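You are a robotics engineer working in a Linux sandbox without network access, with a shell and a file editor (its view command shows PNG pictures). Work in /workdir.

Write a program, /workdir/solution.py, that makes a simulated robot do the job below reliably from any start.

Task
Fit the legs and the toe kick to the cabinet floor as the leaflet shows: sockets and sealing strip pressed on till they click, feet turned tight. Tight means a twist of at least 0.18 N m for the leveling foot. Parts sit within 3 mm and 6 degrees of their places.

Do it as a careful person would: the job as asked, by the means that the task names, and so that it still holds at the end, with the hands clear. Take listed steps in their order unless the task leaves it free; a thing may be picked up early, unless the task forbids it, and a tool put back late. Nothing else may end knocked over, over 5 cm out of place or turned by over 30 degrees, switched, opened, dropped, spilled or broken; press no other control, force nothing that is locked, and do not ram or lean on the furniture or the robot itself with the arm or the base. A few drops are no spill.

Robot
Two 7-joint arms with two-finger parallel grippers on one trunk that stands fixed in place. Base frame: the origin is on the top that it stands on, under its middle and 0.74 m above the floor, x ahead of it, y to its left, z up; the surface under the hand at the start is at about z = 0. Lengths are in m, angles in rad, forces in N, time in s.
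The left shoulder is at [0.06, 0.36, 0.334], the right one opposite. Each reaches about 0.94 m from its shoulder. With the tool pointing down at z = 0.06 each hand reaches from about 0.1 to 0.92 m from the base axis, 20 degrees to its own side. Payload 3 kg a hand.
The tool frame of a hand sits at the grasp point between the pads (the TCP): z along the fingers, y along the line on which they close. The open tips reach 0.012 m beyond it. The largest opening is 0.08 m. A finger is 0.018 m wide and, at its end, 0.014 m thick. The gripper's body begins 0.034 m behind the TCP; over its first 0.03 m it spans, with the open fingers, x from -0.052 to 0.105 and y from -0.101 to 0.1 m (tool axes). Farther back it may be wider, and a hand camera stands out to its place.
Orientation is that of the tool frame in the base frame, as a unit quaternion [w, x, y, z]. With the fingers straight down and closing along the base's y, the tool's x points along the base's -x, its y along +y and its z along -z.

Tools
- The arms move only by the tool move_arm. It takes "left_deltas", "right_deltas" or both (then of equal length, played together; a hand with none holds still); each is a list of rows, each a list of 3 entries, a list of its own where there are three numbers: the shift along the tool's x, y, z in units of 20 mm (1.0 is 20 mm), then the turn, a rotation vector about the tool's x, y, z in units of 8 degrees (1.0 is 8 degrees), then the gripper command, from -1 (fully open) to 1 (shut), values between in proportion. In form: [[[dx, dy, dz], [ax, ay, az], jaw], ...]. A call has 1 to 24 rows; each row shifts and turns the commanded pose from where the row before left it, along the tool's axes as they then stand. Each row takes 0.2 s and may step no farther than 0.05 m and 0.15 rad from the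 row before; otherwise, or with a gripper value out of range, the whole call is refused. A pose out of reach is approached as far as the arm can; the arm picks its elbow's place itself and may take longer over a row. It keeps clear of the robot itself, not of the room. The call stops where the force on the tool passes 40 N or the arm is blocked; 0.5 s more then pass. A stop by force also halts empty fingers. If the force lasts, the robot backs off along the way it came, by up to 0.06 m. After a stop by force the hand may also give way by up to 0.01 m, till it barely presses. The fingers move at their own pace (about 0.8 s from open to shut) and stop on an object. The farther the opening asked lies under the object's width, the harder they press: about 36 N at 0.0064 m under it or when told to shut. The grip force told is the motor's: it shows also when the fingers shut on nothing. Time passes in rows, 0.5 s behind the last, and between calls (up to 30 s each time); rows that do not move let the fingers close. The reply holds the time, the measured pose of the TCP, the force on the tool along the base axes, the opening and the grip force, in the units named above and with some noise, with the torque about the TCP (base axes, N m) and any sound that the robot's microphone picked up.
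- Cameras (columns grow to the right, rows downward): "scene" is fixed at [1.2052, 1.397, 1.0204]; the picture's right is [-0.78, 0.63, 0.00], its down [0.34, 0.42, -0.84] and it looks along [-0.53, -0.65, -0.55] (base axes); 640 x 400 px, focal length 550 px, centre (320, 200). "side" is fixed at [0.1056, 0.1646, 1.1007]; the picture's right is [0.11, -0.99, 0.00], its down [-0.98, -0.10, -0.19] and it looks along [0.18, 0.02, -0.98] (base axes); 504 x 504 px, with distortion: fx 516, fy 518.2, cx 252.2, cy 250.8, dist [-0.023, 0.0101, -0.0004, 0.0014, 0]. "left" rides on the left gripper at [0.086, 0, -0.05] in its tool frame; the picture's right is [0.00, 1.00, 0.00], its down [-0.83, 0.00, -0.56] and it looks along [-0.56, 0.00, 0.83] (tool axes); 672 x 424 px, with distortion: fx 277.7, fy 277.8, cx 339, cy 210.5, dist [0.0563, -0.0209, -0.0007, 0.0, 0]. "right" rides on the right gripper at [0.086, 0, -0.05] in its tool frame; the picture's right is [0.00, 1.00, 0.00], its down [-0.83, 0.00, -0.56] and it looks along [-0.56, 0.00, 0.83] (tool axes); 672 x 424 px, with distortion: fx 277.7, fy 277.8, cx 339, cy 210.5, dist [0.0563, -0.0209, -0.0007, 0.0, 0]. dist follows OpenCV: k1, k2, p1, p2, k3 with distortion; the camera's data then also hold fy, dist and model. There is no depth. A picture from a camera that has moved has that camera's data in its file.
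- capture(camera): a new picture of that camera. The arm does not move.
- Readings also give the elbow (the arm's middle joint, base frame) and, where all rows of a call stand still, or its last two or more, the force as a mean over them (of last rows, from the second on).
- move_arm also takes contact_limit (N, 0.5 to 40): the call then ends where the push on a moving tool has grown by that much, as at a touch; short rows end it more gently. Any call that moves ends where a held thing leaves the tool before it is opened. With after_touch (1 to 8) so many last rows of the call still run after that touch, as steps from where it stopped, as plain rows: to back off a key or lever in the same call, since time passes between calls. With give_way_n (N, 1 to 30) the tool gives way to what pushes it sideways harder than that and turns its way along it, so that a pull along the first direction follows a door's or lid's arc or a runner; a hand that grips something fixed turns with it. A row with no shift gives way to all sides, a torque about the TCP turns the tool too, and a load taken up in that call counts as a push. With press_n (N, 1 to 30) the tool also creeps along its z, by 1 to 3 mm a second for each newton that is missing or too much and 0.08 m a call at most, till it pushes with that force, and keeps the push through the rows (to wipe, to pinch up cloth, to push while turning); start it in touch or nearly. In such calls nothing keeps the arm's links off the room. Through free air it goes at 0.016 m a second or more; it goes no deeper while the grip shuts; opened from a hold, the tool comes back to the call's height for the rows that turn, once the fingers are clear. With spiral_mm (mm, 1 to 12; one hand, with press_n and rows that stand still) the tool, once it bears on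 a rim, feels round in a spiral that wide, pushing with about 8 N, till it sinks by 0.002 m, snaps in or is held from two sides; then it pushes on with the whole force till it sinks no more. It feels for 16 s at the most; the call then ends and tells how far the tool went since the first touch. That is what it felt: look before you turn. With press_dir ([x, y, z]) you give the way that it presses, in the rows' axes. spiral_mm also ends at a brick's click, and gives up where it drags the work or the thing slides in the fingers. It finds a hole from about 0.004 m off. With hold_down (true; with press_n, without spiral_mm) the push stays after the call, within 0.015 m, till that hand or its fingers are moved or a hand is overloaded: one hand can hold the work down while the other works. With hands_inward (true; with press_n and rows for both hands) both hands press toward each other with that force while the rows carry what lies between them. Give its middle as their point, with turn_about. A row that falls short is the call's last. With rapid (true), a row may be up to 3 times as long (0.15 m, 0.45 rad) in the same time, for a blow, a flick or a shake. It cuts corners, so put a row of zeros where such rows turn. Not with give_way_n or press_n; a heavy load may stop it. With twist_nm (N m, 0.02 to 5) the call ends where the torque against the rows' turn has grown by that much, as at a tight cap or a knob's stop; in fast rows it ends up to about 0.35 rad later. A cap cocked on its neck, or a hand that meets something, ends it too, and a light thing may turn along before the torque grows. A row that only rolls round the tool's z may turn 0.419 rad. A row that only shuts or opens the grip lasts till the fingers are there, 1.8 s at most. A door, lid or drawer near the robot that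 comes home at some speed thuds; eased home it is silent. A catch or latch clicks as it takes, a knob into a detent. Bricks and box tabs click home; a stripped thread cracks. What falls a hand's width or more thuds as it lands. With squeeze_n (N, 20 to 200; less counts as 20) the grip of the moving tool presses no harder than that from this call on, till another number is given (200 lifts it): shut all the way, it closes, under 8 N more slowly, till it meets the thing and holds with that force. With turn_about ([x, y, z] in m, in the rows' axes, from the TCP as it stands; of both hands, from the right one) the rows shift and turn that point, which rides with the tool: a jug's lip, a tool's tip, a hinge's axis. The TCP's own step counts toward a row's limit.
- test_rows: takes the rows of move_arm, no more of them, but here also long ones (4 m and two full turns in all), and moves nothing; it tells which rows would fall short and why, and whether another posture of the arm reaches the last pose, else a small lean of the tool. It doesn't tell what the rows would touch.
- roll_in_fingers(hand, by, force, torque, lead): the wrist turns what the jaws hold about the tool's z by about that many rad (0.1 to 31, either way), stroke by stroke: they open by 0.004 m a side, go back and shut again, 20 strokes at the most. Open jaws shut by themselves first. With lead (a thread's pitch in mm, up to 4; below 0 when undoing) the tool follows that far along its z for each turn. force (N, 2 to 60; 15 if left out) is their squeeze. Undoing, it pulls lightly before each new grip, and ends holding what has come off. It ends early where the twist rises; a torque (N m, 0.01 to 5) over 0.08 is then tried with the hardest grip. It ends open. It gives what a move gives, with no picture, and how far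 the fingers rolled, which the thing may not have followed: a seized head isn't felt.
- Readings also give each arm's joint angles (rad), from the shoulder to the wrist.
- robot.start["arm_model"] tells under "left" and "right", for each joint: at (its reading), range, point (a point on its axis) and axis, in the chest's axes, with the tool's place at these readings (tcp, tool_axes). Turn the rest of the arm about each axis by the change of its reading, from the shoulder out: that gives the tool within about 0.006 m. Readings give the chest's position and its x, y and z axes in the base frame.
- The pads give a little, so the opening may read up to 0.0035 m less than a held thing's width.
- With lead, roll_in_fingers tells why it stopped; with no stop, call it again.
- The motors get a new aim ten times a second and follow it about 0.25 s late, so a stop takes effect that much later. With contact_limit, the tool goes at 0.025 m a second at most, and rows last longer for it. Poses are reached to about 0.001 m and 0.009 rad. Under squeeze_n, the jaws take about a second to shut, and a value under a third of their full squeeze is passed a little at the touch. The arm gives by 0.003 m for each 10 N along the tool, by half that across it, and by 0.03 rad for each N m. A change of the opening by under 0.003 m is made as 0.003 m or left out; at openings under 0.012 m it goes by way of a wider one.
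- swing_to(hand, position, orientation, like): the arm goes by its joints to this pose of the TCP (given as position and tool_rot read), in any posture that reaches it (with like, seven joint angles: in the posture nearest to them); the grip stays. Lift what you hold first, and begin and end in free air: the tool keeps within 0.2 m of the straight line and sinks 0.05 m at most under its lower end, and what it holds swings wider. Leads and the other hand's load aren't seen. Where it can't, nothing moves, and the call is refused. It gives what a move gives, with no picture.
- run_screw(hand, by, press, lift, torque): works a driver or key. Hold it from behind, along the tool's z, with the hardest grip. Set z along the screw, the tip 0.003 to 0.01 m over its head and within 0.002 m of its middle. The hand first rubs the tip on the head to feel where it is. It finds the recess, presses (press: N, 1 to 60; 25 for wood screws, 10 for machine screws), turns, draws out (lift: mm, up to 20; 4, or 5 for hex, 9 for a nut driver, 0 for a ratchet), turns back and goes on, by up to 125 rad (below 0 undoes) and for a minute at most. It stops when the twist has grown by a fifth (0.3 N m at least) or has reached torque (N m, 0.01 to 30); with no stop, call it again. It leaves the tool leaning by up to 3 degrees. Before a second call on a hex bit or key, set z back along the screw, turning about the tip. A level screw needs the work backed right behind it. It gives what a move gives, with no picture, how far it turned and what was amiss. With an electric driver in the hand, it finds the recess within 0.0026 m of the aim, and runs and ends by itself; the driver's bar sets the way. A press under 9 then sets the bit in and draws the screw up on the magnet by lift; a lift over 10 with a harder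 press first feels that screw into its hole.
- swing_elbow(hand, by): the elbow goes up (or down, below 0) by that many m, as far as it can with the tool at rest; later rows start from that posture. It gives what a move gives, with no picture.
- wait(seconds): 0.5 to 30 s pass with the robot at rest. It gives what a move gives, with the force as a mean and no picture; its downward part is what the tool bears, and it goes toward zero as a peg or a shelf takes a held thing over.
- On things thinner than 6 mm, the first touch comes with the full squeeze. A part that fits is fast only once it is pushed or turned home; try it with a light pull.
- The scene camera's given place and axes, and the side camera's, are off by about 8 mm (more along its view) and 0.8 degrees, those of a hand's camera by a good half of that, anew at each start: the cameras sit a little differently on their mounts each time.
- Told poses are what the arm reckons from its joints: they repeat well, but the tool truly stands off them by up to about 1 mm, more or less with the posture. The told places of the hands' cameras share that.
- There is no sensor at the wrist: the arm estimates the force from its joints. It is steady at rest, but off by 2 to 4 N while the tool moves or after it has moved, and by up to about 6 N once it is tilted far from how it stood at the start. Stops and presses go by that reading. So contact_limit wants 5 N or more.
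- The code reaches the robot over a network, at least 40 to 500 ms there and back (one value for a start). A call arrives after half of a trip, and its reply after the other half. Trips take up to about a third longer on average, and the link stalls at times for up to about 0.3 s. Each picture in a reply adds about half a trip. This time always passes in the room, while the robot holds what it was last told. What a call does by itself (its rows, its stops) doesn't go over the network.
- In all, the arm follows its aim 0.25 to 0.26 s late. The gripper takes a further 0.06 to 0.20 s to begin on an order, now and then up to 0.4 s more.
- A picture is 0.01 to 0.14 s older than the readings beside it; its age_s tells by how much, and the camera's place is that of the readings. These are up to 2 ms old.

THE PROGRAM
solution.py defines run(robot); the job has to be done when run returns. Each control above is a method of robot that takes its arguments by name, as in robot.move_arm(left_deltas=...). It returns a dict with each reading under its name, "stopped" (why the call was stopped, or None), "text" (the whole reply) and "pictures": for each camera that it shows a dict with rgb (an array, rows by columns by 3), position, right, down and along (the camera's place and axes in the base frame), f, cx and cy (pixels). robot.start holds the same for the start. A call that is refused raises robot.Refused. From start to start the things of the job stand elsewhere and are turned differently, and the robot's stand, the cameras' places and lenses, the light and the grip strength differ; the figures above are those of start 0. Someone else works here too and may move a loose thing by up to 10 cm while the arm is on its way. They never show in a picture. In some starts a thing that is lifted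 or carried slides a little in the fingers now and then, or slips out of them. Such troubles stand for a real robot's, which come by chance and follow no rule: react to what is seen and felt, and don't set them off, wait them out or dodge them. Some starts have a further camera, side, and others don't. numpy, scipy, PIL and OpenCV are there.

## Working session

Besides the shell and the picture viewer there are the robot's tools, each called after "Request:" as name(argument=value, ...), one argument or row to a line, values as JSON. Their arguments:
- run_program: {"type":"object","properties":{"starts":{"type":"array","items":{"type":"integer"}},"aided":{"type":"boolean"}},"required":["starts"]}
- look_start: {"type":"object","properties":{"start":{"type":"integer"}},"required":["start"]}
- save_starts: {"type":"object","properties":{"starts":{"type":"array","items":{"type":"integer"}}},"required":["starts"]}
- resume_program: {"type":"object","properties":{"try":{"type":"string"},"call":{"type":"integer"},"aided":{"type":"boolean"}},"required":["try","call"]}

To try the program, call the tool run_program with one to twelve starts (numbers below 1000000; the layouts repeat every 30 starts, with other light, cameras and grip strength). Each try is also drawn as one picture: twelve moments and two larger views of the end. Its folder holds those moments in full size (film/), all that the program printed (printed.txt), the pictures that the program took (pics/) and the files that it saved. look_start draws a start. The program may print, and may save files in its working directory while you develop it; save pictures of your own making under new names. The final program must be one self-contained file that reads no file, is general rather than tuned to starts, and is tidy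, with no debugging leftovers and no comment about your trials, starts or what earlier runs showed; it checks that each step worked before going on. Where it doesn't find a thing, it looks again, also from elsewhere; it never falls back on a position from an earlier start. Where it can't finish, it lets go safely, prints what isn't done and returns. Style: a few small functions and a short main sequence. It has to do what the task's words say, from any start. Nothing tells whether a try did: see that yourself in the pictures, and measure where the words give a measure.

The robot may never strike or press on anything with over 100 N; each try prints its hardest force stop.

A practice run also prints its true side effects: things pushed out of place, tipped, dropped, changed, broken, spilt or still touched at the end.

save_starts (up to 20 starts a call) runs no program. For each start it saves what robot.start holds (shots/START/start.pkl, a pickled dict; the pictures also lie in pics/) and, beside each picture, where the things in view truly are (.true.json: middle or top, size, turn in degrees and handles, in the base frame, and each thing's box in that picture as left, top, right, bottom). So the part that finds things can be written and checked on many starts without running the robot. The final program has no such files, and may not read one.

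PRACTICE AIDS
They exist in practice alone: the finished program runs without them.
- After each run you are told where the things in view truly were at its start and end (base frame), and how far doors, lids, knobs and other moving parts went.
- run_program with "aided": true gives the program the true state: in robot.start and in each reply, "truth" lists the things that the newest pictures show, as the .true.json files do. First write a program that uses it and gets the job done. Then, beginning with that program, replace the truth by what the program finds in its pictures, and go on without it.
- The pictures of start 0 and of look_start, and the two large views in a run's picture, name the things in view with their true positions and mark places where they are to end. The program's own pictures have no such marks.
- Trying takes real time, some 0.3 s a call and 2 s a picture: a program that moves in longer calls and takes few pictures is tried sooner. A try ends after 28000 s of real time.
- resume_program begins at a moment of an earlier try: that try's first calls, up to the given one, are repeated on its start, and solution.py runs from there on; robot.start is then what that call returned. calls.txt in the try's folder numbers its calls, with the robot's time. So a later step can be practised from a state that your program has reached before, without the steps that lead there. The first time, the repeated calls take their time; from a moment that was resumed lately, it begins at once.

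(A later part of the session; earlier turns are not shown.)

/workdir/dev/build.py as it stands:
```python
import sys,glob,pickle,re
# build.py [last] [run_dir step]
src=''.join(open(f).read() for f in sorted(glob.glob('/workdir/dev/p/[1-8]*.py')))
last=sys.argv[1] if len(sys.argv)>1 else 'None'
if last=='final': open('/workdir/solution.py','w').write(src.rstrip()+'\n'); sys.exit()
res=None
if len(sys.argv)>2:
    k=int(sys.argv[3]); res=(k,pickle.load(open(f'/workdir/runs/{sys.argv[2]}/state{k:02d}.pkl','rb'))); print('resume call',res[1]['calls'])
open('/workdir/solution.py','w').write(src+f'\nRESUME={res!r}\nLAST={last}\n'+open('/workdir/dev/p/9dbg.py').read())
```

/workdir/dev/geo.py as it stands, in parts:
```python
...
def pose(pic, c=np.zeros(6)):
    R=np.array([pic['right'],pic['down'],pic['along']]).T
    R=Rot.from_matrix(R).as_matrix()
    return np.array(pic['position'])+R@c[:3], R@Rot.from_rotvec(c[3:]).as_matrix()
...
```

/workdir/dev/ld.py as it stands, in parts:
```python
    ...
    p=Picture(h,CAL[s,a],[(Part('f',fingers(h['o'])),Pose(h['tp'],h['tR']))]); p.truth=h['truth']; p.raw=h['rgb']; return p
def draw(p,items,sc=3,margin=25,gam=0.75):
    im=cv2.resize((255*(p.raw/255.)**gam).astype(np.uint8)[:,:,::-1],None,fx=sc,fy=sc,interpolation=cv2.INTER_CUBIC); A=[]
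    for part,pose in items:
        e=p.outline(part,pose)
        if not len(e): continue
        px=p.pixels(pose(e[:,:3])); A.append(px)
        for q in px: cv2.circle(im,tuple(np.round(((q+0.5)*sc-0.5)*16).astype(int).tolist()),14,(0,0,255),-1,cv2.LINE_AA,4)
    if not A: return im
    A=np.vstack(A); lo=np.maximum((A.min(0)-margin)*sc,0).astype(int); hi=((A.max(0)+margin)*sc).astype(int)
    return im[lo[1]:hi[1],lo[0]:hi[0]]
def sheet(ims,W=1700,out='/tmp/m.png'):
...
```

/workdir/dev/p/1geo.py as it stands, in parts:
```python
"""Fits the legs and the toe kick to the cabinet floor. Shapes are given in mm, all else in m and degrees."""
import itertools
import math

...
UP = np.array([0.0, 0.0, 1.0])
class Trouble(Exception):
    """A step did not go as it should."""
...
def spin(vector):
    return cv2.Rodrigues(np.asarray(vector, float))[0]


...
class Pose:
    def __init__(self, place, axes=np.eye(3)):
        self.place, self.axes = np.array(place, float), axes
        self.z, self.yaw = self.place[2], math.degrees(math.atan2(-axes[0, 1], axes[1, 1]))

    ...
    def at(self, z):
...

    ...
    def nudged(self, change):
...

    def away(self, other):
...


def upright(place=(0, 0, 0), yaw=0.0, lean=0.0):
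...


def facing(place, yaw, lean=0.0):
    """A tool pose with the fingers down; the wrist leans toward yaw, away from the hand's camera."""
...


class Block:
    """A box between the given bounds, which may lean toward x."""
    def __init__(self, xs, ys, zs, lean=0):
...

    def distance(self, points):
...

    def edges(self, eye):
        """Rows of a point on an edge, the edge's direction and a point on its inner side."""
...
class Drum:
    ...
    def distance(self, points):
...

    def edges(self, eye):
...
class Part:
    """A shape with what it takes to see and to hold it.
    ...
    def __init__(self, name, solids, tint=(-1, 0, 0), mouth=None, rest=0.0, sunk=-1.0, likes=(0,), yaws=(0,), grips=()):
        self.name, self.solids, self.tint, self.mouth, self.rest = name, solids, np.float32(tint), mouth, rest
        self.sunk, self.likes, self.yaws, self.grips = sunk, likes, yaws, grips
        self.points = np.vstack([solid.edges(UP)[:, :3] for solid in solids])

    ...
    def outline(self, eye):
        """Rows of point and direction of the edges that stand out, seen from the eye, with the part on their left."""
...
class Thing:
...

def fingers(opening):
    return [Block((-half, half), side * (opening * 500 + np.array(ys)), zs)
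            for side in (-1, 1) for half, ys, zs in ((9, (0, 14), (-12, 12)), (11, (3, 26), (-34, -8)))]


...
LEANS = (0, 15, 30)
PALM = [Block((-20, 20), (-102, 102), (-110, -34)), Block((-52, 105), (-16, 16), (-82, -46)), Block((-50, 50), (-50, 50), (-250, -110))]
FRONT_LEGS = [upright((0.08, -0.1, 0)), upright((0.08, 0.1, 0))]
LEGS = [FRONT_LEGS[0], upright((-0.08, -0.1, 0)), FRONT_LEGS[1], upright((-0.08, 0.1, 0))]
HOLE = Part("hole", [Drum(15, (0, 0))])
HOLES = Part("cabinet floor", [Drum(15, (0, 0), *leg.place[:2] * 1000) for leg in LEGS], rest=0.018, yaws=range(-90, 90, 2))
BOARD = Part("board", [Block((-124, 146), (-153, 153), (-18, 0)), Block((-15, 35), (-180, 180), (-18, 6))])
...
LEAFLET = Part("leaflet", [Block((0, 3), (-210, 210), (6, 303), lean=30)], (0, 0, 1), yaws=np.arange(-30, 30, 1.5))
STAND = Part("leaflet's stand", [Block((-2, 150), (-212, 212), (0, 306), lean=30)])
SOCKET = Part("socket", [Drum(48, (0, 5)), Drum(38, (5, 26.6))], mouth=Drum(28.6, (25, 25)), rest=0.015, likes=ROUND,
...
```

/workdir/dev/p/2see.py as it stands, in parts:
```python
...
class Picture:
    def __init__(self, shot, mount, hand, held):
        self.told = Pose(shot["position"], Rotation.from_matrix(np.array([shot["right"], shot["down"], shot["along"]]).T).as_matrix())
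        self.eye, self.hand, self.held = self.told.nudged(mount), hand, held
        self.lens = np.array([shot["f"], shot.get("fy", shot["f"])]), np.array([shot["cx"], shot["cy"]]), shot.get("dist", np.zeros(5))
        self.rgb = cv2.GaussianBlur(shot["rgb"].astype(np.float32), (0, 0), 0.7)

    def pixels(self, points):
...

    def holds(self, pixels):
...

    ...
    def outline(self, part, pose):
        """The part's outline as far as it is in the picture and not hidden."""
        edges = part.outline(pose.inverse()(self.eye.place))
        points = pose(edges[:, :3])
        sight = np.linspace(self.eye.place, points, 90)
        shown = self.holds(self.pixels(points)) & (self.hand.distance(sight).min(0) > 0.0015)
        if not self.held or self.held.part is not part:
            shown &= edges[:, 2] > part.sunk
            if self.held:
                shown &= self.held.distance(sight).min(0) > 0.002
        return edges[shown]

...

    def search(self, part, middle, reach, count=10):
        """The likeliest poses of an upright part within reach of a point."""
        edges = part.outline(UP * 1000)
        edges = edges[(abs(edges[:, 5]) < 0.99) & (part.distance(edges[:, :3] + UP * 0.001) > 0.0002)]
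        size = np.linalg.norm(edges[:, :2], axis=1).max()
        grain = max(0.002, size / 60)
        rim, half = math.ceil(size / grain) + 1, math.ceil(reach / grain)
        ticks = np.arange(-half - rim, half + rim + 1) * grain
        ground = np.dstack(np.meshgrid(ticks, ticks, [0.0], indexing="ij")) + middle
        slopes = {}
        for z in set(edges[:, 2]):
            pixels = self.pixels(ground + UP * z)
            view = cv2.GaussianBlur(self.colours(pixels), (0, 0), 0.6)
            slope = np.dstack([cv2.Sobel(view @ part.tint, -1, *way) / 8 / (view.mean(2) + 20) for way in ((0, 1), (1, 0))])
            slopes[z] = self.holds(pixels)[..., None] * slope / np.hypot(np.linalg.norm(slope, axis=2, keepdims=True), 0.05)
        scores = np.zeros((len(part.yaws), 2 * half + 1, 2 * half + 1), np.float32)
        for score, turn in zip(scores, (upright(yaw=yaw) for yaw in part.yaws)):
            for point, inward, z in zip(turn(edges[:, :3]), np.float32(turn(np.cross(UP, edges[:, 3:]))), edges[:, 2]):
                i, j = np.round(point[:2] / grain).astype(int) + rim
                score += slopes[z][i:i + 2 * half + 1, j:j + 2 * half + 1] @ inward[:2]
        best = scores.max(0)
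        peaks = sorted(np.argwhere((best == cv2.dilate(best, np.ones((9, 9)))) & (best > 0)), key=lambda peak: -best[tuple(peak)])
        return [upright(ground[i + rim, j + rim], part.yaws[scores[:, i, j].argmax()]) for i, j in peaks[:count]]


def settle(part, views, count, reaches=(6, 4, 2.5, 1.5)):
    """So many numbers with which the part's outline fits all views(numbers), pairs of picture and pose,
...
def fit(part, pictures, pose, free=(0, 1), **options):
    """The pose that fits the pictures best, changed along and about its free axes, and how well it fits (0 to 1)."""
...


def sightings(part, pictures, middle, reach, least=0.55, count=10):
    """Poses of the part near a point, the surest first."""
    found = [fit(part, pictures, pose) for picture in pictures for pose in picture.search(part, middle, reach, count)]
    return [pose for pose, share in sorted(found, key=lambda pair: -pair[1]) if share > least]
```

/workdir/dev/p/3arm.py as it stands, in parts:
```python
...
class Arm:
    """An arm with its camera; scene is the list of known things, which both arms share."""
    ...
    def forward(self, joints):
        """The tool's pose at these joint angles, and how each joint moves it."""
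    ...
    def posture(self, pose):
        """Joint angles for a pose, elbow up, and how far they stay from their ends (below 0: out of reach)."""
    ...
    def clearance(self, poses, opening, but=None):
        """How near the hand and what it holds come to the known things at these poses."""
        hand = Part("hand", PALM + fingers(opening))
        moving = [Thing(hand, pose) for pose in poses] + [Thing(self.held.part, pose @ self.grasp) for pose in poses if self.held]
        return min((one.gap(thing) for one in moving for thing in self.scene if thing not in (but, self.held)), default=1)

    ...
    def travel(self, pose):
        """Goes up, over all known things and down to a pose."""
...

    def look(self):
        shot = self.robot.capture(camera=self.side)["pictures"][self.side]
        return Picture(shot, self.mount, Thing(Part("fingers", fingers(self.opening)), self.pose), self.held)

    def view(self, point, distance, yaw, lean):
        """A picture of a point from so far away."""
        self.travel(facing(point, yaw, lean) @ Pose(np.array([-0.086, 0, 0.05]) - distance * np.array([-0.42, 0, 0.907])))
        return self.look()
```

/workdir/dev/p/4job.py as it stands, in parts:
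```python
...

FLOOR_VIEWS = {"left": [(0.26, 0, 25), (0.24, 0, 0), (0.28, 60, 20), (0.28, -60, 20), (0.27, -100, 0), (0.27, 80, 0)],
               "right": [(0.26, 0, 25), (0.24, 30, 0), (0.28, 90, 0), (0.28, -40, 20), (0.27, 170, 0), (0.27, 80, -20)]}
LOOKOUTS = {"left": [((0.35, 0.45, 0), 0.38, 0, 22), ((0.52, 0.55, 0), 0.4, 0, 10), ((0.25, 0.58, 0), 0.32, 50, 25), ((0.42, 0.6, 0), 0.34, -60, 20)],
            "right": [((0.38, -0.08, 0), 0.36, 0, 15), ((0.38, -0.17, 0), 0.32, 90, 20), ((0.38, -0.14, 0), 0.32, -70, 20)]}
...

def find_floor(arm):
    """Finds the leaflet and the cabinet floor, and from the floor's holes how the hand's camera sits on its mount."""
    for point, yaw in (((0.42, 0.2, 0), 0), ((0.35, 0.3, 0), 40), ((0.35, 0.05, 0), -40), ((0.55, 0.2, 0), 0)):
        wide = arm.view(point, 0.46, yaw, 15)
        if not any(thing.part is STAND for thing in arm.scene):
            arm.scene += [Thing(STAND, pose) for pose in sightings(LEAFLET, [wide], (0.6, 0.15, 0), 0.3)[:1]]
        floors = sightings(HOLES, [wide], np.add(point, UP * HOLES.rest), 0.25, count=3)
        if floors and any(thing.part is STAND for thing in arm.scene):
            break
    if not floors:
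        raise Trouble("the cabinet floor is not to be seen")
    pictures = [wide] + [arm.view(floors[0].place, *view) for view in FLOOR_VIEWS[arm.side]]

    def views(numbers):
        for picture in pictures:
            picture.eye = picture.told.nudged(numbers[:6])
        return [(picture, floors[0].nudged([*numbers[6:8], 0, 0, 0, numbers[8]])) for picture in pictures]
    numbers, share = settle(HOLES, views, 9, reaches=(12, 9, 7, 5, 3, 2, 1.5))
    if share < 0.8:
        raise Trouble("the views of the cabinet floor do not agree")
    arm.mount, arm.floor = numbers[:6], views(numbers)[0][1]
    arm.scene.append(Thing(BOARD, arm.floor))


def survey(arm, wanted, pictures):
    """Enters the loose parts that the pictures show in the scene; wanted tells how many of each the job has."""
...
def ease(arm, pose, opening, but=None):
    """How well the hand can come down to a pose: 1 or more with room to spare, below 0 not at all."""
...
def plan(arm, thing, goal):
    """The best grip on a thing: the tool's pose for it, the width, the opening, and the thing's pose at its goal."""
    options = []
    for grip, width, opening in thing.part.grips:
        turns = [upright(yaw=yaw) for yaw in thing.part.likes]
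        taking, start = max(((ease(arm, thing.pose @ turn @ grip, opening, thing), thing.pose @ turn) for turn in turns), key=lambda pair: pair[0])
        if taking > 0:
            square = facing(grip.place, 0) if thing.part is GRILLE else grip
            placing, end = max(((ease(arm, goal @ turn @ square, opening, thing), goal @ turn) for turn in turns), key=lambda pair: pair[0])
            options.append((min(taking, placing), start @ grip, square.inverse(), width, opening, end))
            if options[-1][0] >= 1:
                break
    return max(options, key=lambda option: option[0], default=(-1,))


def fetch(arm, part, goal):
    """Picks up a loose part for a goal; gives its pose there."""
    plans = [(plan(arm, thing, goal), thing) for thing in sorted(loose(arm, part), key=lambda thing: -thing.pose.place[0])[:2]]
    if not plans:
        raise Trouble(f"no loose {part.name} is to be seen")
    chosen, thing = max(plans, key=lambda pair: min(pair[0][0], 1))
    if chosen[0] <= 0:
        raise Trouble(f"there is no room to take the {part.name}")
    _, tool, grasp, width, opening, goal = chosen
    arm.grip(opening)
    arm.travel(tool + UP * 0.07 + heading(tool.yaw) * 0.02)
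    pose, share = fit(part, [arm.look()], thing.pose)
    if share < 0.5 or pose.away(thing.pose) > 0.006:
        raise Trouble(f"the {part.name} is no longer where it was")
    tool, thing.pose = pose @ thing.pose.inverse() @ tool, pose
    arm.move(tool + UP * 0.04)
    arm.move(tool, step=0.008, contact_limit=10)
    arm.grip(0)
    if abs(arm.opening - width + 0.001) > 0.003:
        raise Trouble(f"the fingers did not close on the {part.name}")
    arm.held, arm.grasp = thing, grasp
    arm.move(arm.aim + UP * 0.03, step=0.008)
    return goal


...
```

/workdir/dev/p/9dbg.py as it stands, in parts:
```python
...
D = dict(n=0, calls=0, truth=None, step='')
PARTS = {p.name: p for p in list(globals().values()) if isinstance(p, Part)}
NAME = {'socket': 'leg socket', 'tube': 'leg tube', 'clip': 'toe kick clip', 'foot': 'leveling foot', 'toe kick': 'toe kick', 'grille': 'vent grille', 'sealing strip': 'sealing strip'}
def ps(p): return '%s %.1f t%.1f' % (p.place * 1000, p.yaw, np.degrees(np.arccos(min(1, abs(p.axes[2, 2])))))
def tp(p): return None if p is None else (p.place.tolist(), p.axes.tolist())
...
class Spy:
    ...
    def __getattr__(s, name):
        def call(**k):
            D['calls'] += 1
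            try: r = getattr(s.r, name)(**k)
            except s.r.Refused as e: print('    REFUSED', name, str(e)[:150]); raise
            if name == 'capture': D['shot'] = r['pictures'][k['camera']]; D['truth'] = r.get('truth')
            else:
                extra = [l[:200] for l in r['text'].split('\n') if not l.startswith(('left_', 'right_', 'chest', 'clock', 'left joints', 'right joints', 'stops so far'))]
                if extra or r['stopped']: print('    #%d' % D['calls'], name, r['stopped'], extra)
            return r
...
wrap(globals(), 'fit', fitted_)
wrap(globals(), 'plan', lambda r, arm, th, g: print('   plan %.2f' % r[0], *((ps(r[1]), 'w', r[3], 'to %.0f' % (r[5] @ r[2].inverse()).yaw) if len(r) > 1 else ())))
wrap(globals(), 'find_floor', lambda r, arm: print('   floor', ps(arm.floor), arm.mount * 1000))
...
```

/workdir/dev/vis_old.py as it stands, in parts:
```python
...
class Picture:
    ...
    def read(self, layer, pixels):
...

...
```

Request:
run_program(
  starts=[3],
  aided=true,
)

```text
start 3: the program ran to its end; ended at 81 s after 35 calls; force stops 1, the hardest at 45 N; side effects: none; picture: runs/044_start3/film.png
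truly, at the start (base frame, m): leg tube middle [0.26, 0.54, 0.038], turned 0.0 degrees; leg tube middle [0.325, 0.54, 0.038], turned 0.0 degrees; leg tube middle [0.39, 0.54, 0.038], turned 0.0 degrees; leg tube middle [0.455, 0.54, 0.038], turned 0.0 degrees; toe kick clip middle [0.169, 0.543, 0.012], turned -76.0 degrees; toe kick clip middle [0.361, 0.602, 0.012], turned -90.0 degrees; toe kick middle [0.38, -0.146, 0.046], turned -180.0 degrees; vent grille middle [0.564, 0.597, 0.025], turned 6.0 degrees; leg socket middle [0.26, 0.46, 0.023], turned 0.0 degrees; leveling foot middle [0.255, -0.06, 0.022], turned 0.0 degrees; leg socket middle [0.325, 0.46, 0.023], turned 0.0 degrees; leveling foot middle [0.332, -0.06, 0.022], turned 0.0 degrees; leg socket middle [0.39, 0.46, 0.023], turned 0.0 degrees; leveling foot middle [0.409, -0.06, 0.022], turned 0.0 degrees; leg socket middle [0.455, 0.46, 0.023], turned 0.0 degrees; leveling foot middle [0.486, -0.06, 0.022], turned 0.0 degrees
truly, at the end (base frame, m): leg tube middle [0.26, 0.54, 0.038], turned 0.0 degrees; leg tube middle [0.325, 0.54, 0.038], turned 0.0 degrees; leg tube middle [0.39, 0.54, 0.038], turned 0.0 degrees; leg tube middle [0.455, 0.54, 0.038], turned 0.0 degrees; toe kick clip middle [0.169, 0.543, 0.012], turned -76.0 degrees; toe kick clip middle [0.361, 0.602, 0.012], turned -90.0 degrees; toe kick middle [0.38, -0.146, 0.046], turned -180.0 degrees; vent grille middle [0.564, 0.597, 0.025], turned 6.0 degrees; leg socket middle [0.26, 0.46, 0.023], turned 0.0 degrees; leveling foot middle [0.255, -0.06, 0.022], turned 0.0 degrees; leg socket middle [0.325, 0.46, 0.023], turned 0.0 degrees; leveling foot middle [0.332, -0.06, 0.022], turned 0.0 degrees; leg socket middle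 [0.39, 0.46, 0.023], turned 0.0 degrees; leveling foot middle [0.409, -0.06, 0.022], turned 0.0 degrees; leg socket middle [0.455, 0.46, 0.023], turned 0.0 degrees; leveling foot middle [0.486, -0.06, 0.022], turned 0.0 degrees
STEP 0 lay_out call 0 real 0 cpu 0
   floor [343.4 195.5  18. ] 0.1 t0.0 [1.2 3.  1.4 4.5 4.7 2.8]
    leaflet's stand [527.4 254.4   0. ] 6.7 t0.0
    toe kick [ 380.4 -149.9    0. ] -179.9 t0.0
    sealing strip [ 380.9 -215.    12. ] 0.1 t0.0
    {'foot': 4, 'toe kick': 1, 'sealing strip': 1}
    #33 move_arm stopped in row 6 (left hand): the force on the tool passed its limit at 45 N (the readings are from after the stop); the commanded pose is now the measured one ['stopped in row 6 (left hand): the force on the tool passed its limit at 45 N (the readings are from after the stop); the commanded pose is now the measured one']
FAILED 0 lay_out Trouble('the left arm stopped: stopped in row 6 (left hand): the force on the tool passed its limit at 45 N (the readings are from after the stop); the commanded pose is now the measured one') ['run', 'lay_out', 'g', 'find_floor', 'view', 'travel', 'move', 'play', 'ended']
[638.8 247.1 216.8] 1.1 t2.2 0.0799 [0.218, 0.244, -0.026, 2.075, -0.002, 0.785, 0.215]
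[ 300.2 -449.7  350.3] -0.1 t0.2 0.0799 [-0.354, -1.012, -0.005, 2.831, -0.002, 1.323, -0.354]
```

```bash
cd /workdir/dev; cat > lp.py <<'E'
import pickle,glob,time,sys
exec(''.join(open(f).read() for f in sorted(glob.glob('/workdir/dev/p/[1-8]*.py'))))
np.set_printoptions(precision=2,suppress=True,linewidth=200)
PARTS={p.name:p for p in list(globals().values()) if isinstance(p,Part)}
def load(f): return pickle.load(open(f,'rb'))
def pt(t): return None if t is None else Pose(t[0],np.array(t[1]))
def ps(p): return '%s %.1f t%.1f' % (p.place * 1000, p.yaw, np.degrees(np.arccos(min(1, abs(p.axes[2, 2])))))
def pic(run,n,mount=None):
    h=load(glob.glob(f'/workdir/runs/{run}*/p{n:03d}.pkl')[0]); h['rgb']=cv2.imdecode(np.frombuffer(h['rgb'],np.uint8),1); T=Pose(h['tp'],h['tR'])
    held=h['held'] and Thing(PARTS[h['held']],T@pt(h['grasp']))
    p=Picture(h,h['mount'] if mount is None else mount,Thing(Part('f',fingers(h['o'])),T),held); p.truth=h['truth']; p.raw=h['rgb']; p.tool=T; p.h=h; return p
_s=open('/workdir/dev/ld.py').read(); exec(_s[_s.index('def draw'):_s.index('NAME=')])
def full(p,items=(),sc=1): return draw(p,items,sc,2000)
E
cat > v11.py <<'E'
from lp import *
p=pic('044',11); ims=[]
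R=[fit(HOLES,[p],q) for q in p.search(HOLES,(0.42,0.2,0.018),0.25,3)]
for q,s in R: print(ps(q),s)
sheet([full(p,[(HOLES,q) for q,s in R],2)])
E
python3 v11.py
```

```text
[347.38 194.44  18.  ] -0.4 t0.0 0.34885949496150487
[648.09 247.48  18.  ] 15.1 t0.0 0.6746449926213649
[553.05 310.03  18.  ] 59.3 t0.0 0.6279479236386583
```

View /tmp/m.png

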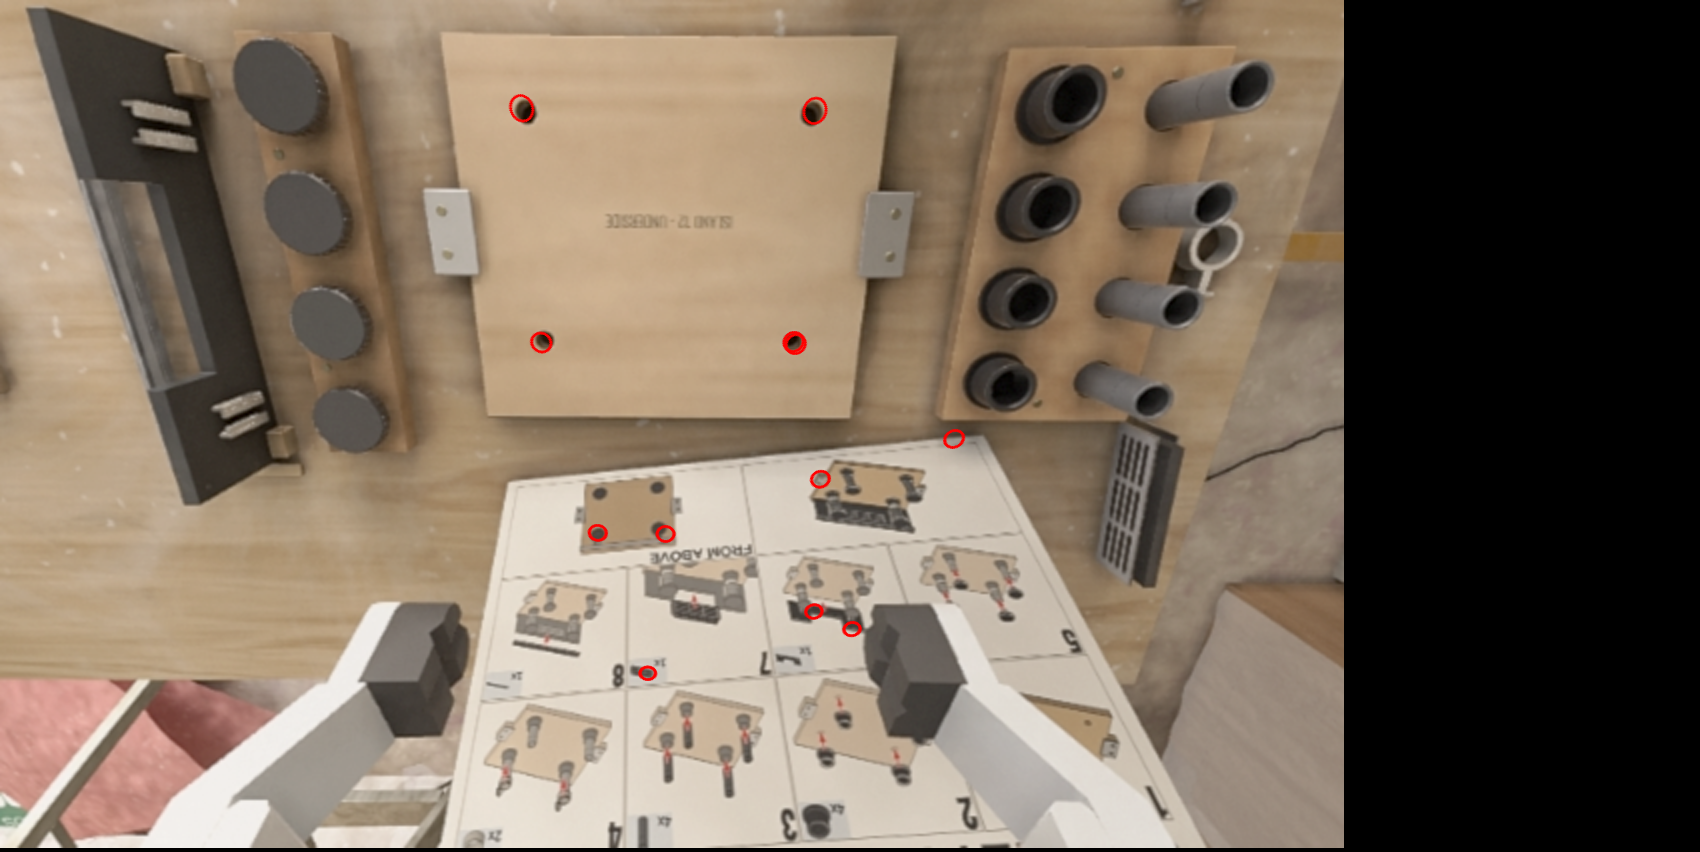

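```bash
cd /workdir/dev; cat > ed.py <<'E'
import glob
def sub(a,b,n=1):
    hit=0
    for f in glob.glob('/workdir/dev/p/*.py'):
        s=open(f).read(); c=s.count(a)
        if c: open(f,'w').write(s.replace(a,b)); hit+=c
    if hit!=n and n: print('!! %d matches:'%hit,a[:80])
def func(name,text,indent=''):
    import re
    for f in glob.glob('/workdir/dev/p/[1-8]*.py'):
        s=open(f).read(); m=re.search(r'^%sdef %s\(.*?(?=^\n+%s(?:\S)|^\n+\S|\Z)'%(indent,name,indent),s,re.S|re.M)
        if m: open(f,'w').write(s[:m.start()]+text.strip('\n')+'\n'+s[m.end():]); return
    print('!! no',name)
E
python3 - <<'E'
from ed import *
sub("def __init__(self, shot, mount, hand, held):","def __init__(self, shot, mount, covers, held):")
sub("self.eye, self.hand, self.held = self.told.nudged(mount), hand, held","self.eye, self.covers, self.held = self.told.nudged(mount), covers, held")
func('outline@','') if 0 else None
sub('''        shown = self.holds(self.pixels(points)) & (self.hand.distance(sight).min(0) > 0.0015)
        if not self.held or self.held.part is not part:
            shown &= edges[:, 2] > part.sunk
            if self.held:
                shown &= self.held.distance(sight).min(0) > 0.002
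''','''        shown = self.holds(self.pixels(points)) & ((edges[:, 2] > part.sunk) | (part is self.held))
        for cover in self.covers:
            shown &= (cover.distance(sight).min(0) > 0.0015) | (cover.part is part)
''')
func('look','''    def look(self):
        shot = self.robot.capture(camera=self.side)["pictures"][self.side]
        covers = [Thing(Part("fingers", fingers(self.opening)), self.pose), *(thing for thing in self.scene if thing.part is STAND)]
        if self.held:
            covers.append(Thing(self.held.part, self.pose @ self.grasp))
        return Picture(shot, self.mount, covers, self.held and self.held.part)
''','    ')
func('view','''    def view(self, point, distance, yaw, lean):
        """A picture of a point from so far away, or farther where something is in the hand's way."""
        poses = (facing(point, yaw, lean) @ Pose((0.42 * far - 0.086, 0, 0.05 - 0.907 * far)) for far in itertools.count(distance, 0.03))
        self.travel(next(pose for pose in poses if self.clearance([pose], self.opening) > 0.025))
        return self.look()
''','    ')
func('sightings','''def sightings(part, pictures, middle, reach, free=(0, 1), least=0.55):
    """Poses of the part near a point, the surest first."""
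    found = [fit(part, pictures, pose, free) for picture in pictures for pose in picture.search(part, middle, reach)]
    return [pose for pose, share in sorted(found, key=lambda pair: -pair[1]) if share > least]
''')
sub("def search(self, part, middle, reach, count=10):","def search(self, part, middle, reach):")
sub("peaks[:count]","peaks[:10]")
func('find_floor','''def find_floor(arm):
    """Finds the leaflet and the cabinet floor, and from the floor's holes how the hand's camera sits on its mount."""
    for point, yaw in (((0.42, 0.2, 0), 0), ((0.35, 0.3, 0), 40), ((0.35, 0.05, 0), -40)):
        wide = arm.view(point, 0.46, yaw, 15)
        stands = [Thing(STAND, pose) for pose in sightings(LEAFLET, [wide], (0.6, 0.15, 0), 0.3, (0, 1, 2))[:1]]
        wide.covers += stands
        floors = [pose.at(HOLES.rest) for pose in sightings(HOLES, [wide], UP * HOLES.rest + point, 0.25, (0, 1, 2), 0.75)]
        if stands and floors:
            break
    else:
        raise Trouble("the leaflet and the cabinet floor are not to be seen")
    arm.scene[:] = [thing for thing in arm.scene if thing.part not in (STAND, BOARD)] + stands
    pictures = [wide] + [arm.view(floors[0].place, *view) for view in FLOOR_VIEWS[arm.side]]

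    def views(numbers):
        for picture in pictures:
            picture.eye = picture.told.nudged(numbers[:6])
        return [(picture, floors[0].nudged([*numbers[6:8], 0, 0, 0, numbers[8]])) for picture in pictures]
    numbers, share = settle(HOLES, views, 9, reaches=(12, 9, 7, 5, 3, 2, 1.5))
    if share < 0.8:
        raise Trouble("the views of the cabinet floor do not agree")
    arm.mount, arm.floor = numbers[:6], views(numbers)[0][1]
    arm.scene.append(Thing(BOARD, arm.floor))
    stands[0].pose, _ = fit(LEAFLET, pictures, stands[0].pose.at(0), reaches=(12, 8, 5, 3, 2))
''')
sub('''        for cover in self.covers:
            shown &= (cover.distance(sight).min(0) > 0.0015) | (cover.part is part)
''','''        for cover in self.covers:
            shown &= (cover.distance(sight).min(0) > 0.0015) | (cover.part.name == part.name)
''')
sub('STAND = Part("leaflet\'s stand"','STAND = Part("leaflet"')
sub("PARTS = {p.name: p for p in list(globals().values()) if isinstance(p, Part)}","PARTS = {p.name: p for p in list(globals().values()) if isinstance(p, Part) and p is not LEAFLET}")
sub("print('    #%d' % D['calls'], name, r['stopped'], extra)","print('    #%d' % D['calls'], name, extra or r['stopped'])")
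s=open('lp.py').read().replace("Thing(Part('f',fingers(h['o'])),T),held)","[Thing(Part('f',fingers(h['o'])),T)]+([held] if held else []),held and held.part)"); open('lp.py','w').write(s)
E
python3 build.py 12; cat > v11.py <<'E'
from lp import *
for n in (1,11):
  p=pic('044',n)
  for part,mid in ((LEAFLET,(0.6,0.15,0)),(HOLES,(0.42,0.2,0.018))):
    R=sorted([fit(part,[p],q,(0,1,2)) for q in p.search(part,mid,0.3)],key=lambda r:-r[1])
    for q,s in R[:2]: print(ps(q),s)
    p.covers.append(Thing(STAND,R[0][0]))
E
python3 v11.py
```

```text
[526.37 254.99   2.64] 6.7 t0.0 1.0
[535.61 173.78   3.42] 6.7 t0.0 0.6029111463278208
[342.33 191.82  17.74] 0.1 t0.0 1.0
[433.25 220.18  20.49] 33.7 t0.0 0.5218586636702187
[532.53 256.83 -10.49] 6.1 t0.0 1.0
[783.22 192.68  -5.61] 6.0 t0.0 0.7298210116870467
[347.62 194.76   7.7 ] -0.3 t0.0 1.0
[555.58 319.47   0.56] 62.0 t0.0 0.6880274012335001
```

Request:
run_program(
  starts=[3],
  aided=true,
)

```text
start 3: the program ran to its end; ended at 203 s after 81 calls; force stops 0; side effects: none; picture: runs/045_start3/film.png
truly, at the start (base frame, m): leg tube middle [0.26, 0.54, 0.038], turned 0.0 degrees; leg tube middle [0.325, 0.54, 0.038], turned 0.0 degrees; leg tube middle [0.39, 0.54, 0.038], turned 0.0 degrees; leg tube middle [0.455, 0.54, 0.038], turned 0.0 degrees; toe kick clip middle [0.169, 0.543, 0.012], turned -76.0 degrees; toe kick clip middle [0.361, 0.602, 0.012], turned -90.0 degrees; toe kick middle [0.38, -0.146, 0.046], turned -180.0 degrees; vent grille middle [0.564, 0.597, 0.025], turned 6.0 degrees; leg socket middle [0.26, 0.46, 0.023], turned 0.0 degrees; leveling foot middle [0.255, -0.06, 0.022], turned 0.0 degrees; leg socket middle [0.325, 0.46, 0.023], turned 0.0 degrees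; leveling foot middle [0.332, -0.06, 0.022], turned 0.0 degrees; leg socket middle [0.39, 0.46, 0.023], turned 0.0 degrees; leveling foot middle [0.409, -0.06, 0.022], turned 0.0 degrees; leg socket middle [0.455, 0.46, 0.023], turned 0.0 degrees; leveling foot middle [0.486, -0.06, 0.022], turned 0.0 degrees
truly, at the end (base frame, m): leg tube middle [0.26, 0.54, 0.038], turned 0.0 degrees; leg tube middle [0.325, 0.54, 0.038], turned 0.0 degrees; leg tube middle [0.39, 0.54, 0.038], turned 0.0 degrees; leg tube middle [0.455, 0.54, 0.038], turned 0.0 degrees; toe kick clip middle [0.169, 0.543, 0.012], turned -76.0 degrees; toe kick clip middle [0.361, 0.602, 0.012], turned -90.0 degrees; toe kick middle [0.38, -0.146, 0.046], turned -180.0 degrees; vent grille middle [0.564, 0.597, 0.025], turned 6.0 degrees; leg socket middle [0.26, 0.46, 0.023], turned 0.0 degrees; leveling foot middle [0.255, -0.06, 0.022], turned 0.0 degrees; leg socket middle [0.325, 0.46, 0.023], turned 0.0 degrees; leveling foot middle [0.332, -0.06, 0.022], turned 0.0 degrees; leg socket middle [0.39, 0.46, 0.023], turned 0.0 degrees; leveling foot middle [0.409, -0.06, 0.022], turned 0.0 degrees; leg socket middle [0.423, 0.095, 0.026], turned 30.0 degrees; leveling foot middle [0.486, -0.06, 0.022], turned 0.0 degrees
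STEP 0 lay_out call 0 real 0 cpu 0
   p7 find_floor leaflet 0.86 d [1.3 5.4 0. ] [0.  0.  0.2] -> [527.5 260.4   0. ] 7.0 t0.0 
   floor [343.4 195.5  18. ] 0.6 t0.0 [ 0.4  3.   1.3  4.   9.  -4.1]
    leaflet [527.5 260.4   0. ] 7.0 t0.0
    toe kick [ 380.8 -149.6    0. ] -179.4 t0.0
    sealing strip [ 381.4 -214.6   12. ] 0.6 t0.0
    {'foot': 4, 'toe kick': 1, 'sealing strip': 1}
   p17 find_floor leaflet 0.97 d [-6.7  4.2  0. ] [0.  0.  0.6] -> [525.7 261.2   0. ] 6.7 t0.0 
   floor [341.6 196.7  18. ] 0.3 t0.0 [  1.9  -3.4 -12.4  -3.2   3.8 -10.9]
    leaflet [525.7 261.2   0. ] 6.7 t0.0
    clip [350.3 602.8   0. ] 0.1 t0.0
    clip [350.3 602.8   0. ] 0.1 t0.0
    grille [562.6 598.9   0. ] 5.8 t0.0
    {'socket': 4, 'tube': 4, 'clip': 2, 'grille': 1}
STEP 1 fit_socket call 48 real 131 cpu 58
   plan 0.63 [454.9 461.7  37. ] 135.0 t0.0 w 0.038 to 165
   plan 0.63 [454.9 461.7  37. ] 135.0 t0.0 w 0.038 to 165
   p22 fetch socket 1.00 d [-0.9 -1.2  0. ] [0. 0. 0.] -> [454.  460.6  15. ] -0.0 t0.0 TRUE [0.455, 0.46, 0.023] y0.0 t0 z[0.003, 0.042]
    grip 37.4 33.1
   p23 offer socket 0.87 d [1.9 0.4 1.2] [-0.4  1.1  0. ] -> [389.8 106.6  66. ] 165.2 t1.1 TRUE [0.391, 0.106, 0.073] y30.0 t0 z[0.053, 0.092]
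   p23 offer hole 1.00 d [-1.  -1.1  0. ] [0. 0. 0.] -> [421.1  96.1  18. ] 0.3 t0.0 
    #71 move_arm ['heard: snap']
    press True off [ 0.8 -0.7  1.3] f [ 3.6 -3.7 -0.4]
STEP 2 fit_socket call 74 real 182 cpu 73
   plan 0.77 [454.9 461.7  37. ] -150.0 t30.0 w 0.038 to -60
   plan 0.44 [389.8 461.   37. ] 15.0 t15.0 w 0.038 to -60
   p24 fetch socket 0.03 d [1.1 0.5 0. ] [0. 0. 0.] -> [456.  462.2  15. ] -0.0 t0.0 TRUE [0.39, 0.46, 0.023] y0.0 t0 z[0.003, 0.042]
FAILED 2 fit_socket Trouble('the socket is no longer where it was') ['run', 'fit_socket', 'fetch']
[437.7 451.2 107.5] -150.1 t30.3 0.0544 [-0.297, 0.084, -0.037, 2.641, -2.431, 0.138, -0.539]
[ 299.9 -450.6  350.3] -0.1 t0.0 0.0799 [-0.354, -1.011, -0.003, 2.831, -0.003, 1.323, -0.354]
```

```bash
cd /workdir/dev; cat > v12.py <<'E'
from lp import *
from scipy.optimize import least_squares
class Rb: pass
S=load(glob.glob('/workdir/shots/0/start.pkl')[0]); rb=Rb(); rb.start=S
CAL=load('cal.pkl'); FL=load('fl.pkl')
for s in (1,3,5,14,16,19):
  for a,side in (('L','left'),('R','right')):
    arm=Arm(rb,side,[]); obs=[]; fl=upright(FL[s,a]+[0.3428,0.195,0.018])
    for n in [f'{a}c{i}' for i in range(6)]+[a+'A']+(['LB','sock_0','tube_0'] if a=='L' else ['foot_0','kick_0','RB']):
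        h=load(f'/workdir/runs/043_start{s}/{n}.pkl'); T=Pose(h['tp'],h['tR']); p=Picture(h,CAL[s,a],[Thing(Part('f',fingers(h['o'])),T)],None)
        j,_=arm.posture(T); J=arm.forward(j)[1]
        for leg in LEGS:
            q,sh=fit(HOLE,[p],fl@leg,reaches=(3,2,1.5))
            if sh>0.9 and len(p.outline(HOLE,q))==36 and q.away(fl@leg)<0.004: obs.append((p,T,J,leg,p.pixels(q.place)))
    def res(x,pri):
        o=[]
        for p,T,J,leg,px in obs:
            d=J@x[9:16]; R=spin(d[3:]/0.2); E=Pose(T.place+d[:3]-R@T.place,R)
            p.eye=E@p.told.nudged(x[:6]); o+=list(p.pixels((fl.nudged([x[6],x[7],0,0,0,x[8]])@leg).place)-px)
        return np.r_[o,x[9:16]*0.1/pri]
    for pri in (1e-6,0.002):
        r=least_squares(res,np.r_[CAL[s,a],np.zeros(10)],args=(pri,),x_scale=1e-3)
        print(s,a,len(obs),'rms %.2f'%r.fun[:-7].std(),r.x[:6]*1000,fl.place[:2]*1000+r.x[6:8]*1000,'%.2f'%np.degrees(r.x[8]),np.round(r.x[9:]*1000,1) if pri>1e-5 else '')
E
python3 v12.py
```

```text
1 L 30 rms 0.21 [-2.95 -2.55 -6.46  3.02 -0.65  3.65] [342.07 196.71] 0.08 
1 L 30 rms 0.13 [-2.72 -2.39 -6.43  3.95 -1.39  4.62] [342.37 196.09] 0.01 [-0.1 -0.   1.2 -0.3  1.2 -1.1 -0.1]
1 R 29 rms 0.15 [-2.24  2.09  3.24  1.65  6.16 -9.16] [342.87 194.86] -0.00 
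1 R 29 rms 0.13 [-2.28  2.1   3.14  1.24  6.26 -9.08] [342.07 194.73] 0.03 [-0.  -0.3  0.8  0.7  0.4  0.5 -0.2]
3 L 30 rms 0.26 [  2.18  -2.91 -12.2   -1.95   1.43  -3.14] [341.6  196.82] -0.13 
3 L 30 rms 0.16 [  2.87  -3.61 -11.54  -2.94  -0.91  -2.62] [342.46 196.35] -0.17 [-0.1 -2.1 -0.2 -0.9  0.4  0.6  0.1]
3 R 29 rms 0.33 [1.72 2.96 1.36 4.02 2.36 3.94] [343.16 195.38] 0.04 
3 R 29 rms 0.16 [1.91 3.06 1.16 3.21 2.34 1.3 ] [340.83 195.97] 0.20 [-0.1  0.5  2.5 -0.1  2.5  1.5  0.3]
5 L 25 rms 0.13 [  1.86  -2.64   7.41 -14.35  -4.66   2.3 ] [342.58 197.07] 0.07 
5 L 25 rms 0.12 [  2.13  -2.54   7.48 -13.78  -5.46   1.67] [342.83 197.08] 0.08 [ 0.  -0.  -0.1 -0.1 -0.4 -0.4 -0. ]
5 R 28 rms 0.15 [-3.91  4.39  3.7  -1.72 -2.31  5.46] [341.73 195.91] 0.06 
5 R 28 rms 0.13 [-3.98  4.22  3.78 -2.3  -2.21  6.18] [341.74 195.15] -0.04 [-0.  -1.6 -0.6  2.2  0.1 -0.1  0.3]
14 L 30 rms 0.23 [-5.05 -5.1  -2.85 -1.64  3.28 -0.92] [340.69 193.29] -0.04 
14 L 30 rms 0.15 [-4.39 -4.72 -2.76  0.52  1.55 -2.69] [341.23 193.16] -0.05 [-0.2 -0.9  1.2  0.6 -0.7 -1.9  0. ]
14 R 30 rms 0.14 [  1.01   1.54   2.81   4.04   3.08 -10.49] [343.35 193.81] -0.01 
14 R 30 rms 0.10 [  0.92   1.16   3.02   3.29   3.63 -11.19] [343.04 194.51] 0.10 [ 0.   0.2  0.8 -1.2 -0.2  0.5 -0. ]
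16 L 30 rms 0.37 [-0.53  1.2  -8.58 -0.6   0.92  0.78] [344.72 195.12] 0.11 
16 L 30 rms 0.13 [ 0.15  1.04 -8.27 -0.05 -0.54 -3.95] [344.72 195.46] 0.10 [ 0.1 -1.9  2.   0.8 -2.9  0.1  0.2]
16 R 30 rms 0.17 [-0.4  -5.28 -4.72 -2.21  0.48 -2.64] [342.72 195.25] 0.01 
16 R 30 rms 0.13 [-0.27 -5.32 -4.55 -1.87  0.41 -4.22] [342.65 196.38] 0.12 [-0.1  1.1  0.8 -2.   0.6 -0.3 -0.1]
19 L 30 rms 0.22 [-3.78 -0.16 -7.71 15.31 -4.21  0.8 ] [342.69 193.45] -0.02 
19 L 30 rms 0.11 [-3.41 -0.7  -7.23 14.65 -5.28  0.89] [343.25 193.54] 0.03 [ 0.  -2.7 -1.3  0.4 -0.1  0.3  0. ]
19 R 29 rms 0.23 [ 1.05  0.21  5.01 -4.69 -6.4   6.67] [343.57 195.41] -0.02 
19 R 29 rms 0.16 [ 0.8   0.91  4.54 -2.96 -5.95  7.61] [343.69 195.3 ] -0.01 [-0.1  1.   0.5  0.2 -1.  -1.3  0. ]
```

```bash
cd /workdir/dev; python3 - <<'E'
from ed import *
sub("self.points = np.vstack([solid.edges(UP)[:, :3] for solid in solids])","self.points = np.vstack([[*solid.edges(UP)[:, :3], solid.middle] for solid in solids])")
sub("import itertools\n","import functools\nimport itertools\n")
sub('''def fingers(opening):
    return [Block((-half, half), side * (opening * 500 + np.array(ys)), zs)
            for side in (-1, 1) for half, ys, zs in ((9, (0, 14), (-12, 12)), (11, (3, 26), (-34, -8)))]
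''','''@functools.cache
def hand(opening, body=True):
    fingers = [Block((-half, half), side * (opening * 500 + np.array(ys)), zs)
               for side in (-1, 1) for half, ys, zs in ((9, (0, 14), (-12, 12)), (11, (3, 26), (-34, -8)))]
    palm = [Block((-20, 20), (-102, 102), (-110, -34)), Block((-52, 105), (-16, 16), (-82, -46)), Block((-50, 50), (-50, 50), (-250, -110))]
    return Part("hand", fingers + palm * body)
''')
sub('''PALM = [Block((-20, 20), (-102, 102), (-110, -34)), Block((-52, 105), (-16, 16), (-82, -46)), Block((-50, 50), (-50, 50), (-250, -110))]
''','')
sub('''        hand = Part("hand", PALM + fingers(opening))
        moving = [Thing(hand, pose) for pose in poses]''','''        moving = [Thing(hand(opening), pose) for pose in poses]''')
sub('Thing(Part("fingers", fingers(self.opening)), self.pose)','Thing(hand(self.opening, body=False), self.pose)')
func('ease','''def ease(arm, pose, opening, but):
    """How well the hand can come down to a pose: about 1 with room to spare, below 0 not at all."""
    free = arm.clearance([pose], opening, but) / 0.005
    if free <= 0:
        return free
    (joints, room), (_, above) = (arm.posture(pose + UP * rise) for rise in (0, 0.12))
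    return min(1, free, min(room, above) / 0.3) * (1 + 0.02 * min(free, 3) - 0.1 * abs(joints[4]) - 0.01 * abs(joints[6]))
''')
sub("if options[-1][0] >= 1:","if options[-1][0] >= 0.95:")
sub("min(pair[0][0], 1))","min(pair[0][0], 0.95))")
sub("[arm.view(floors[0].place, *view) for view in FLOOR_VIEWS[arm.side]]","[arm.view(floors[0](np.array(point) * 0.06), *view) for point, *view in FLOOR_VIEWS[arm.side]]")
s=open('p/4job.py').read(); a=s.index('FLOOR_VIEWS ='); b=s.index('LOOKOUTS =')
s=s[:a]+'''FLOOR_VIEWS = {"left": [((0, -1.5, 0), 0.26, 0, 25), ((0, 1.5, 0), 0.24, 0, 0), ((-1, 0, 0), 0.28, 60, 20), ((0, 1, 0), 0.28, -60, 20),
                        ((1, 0, 0), 0.27, -100, 0), ((1, 0, 0), 0.27, 80, 0)],
               "right": [((0, 1.5, 0), 0.26, 0, 25), ((0, -1.5, 0), 0.24, 30, 0), ((1, 0, 0), 0.28, 90, 0), ((0, -1, 0), 0.28, -40, 20),
                         ((-1, 1, 0), 0.27, 170, 0), ((-1, 0, 0), 0.27, 80, -20)]}
'''+s[b:]
open('p/4job.py','w').write(s)
s=open('lp.py').read().replace("Part('f',fingers(h['o']))","hand(h['o'],False)"); open('lp.py','w').write(s)
sub("lambda r, arm, th, g: print('   plan","lambda r, arm, th, g: print('   plan")
E
python3 build.py 12; cd ..; python3 -c "import solution"
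```

```text
(no output)
```

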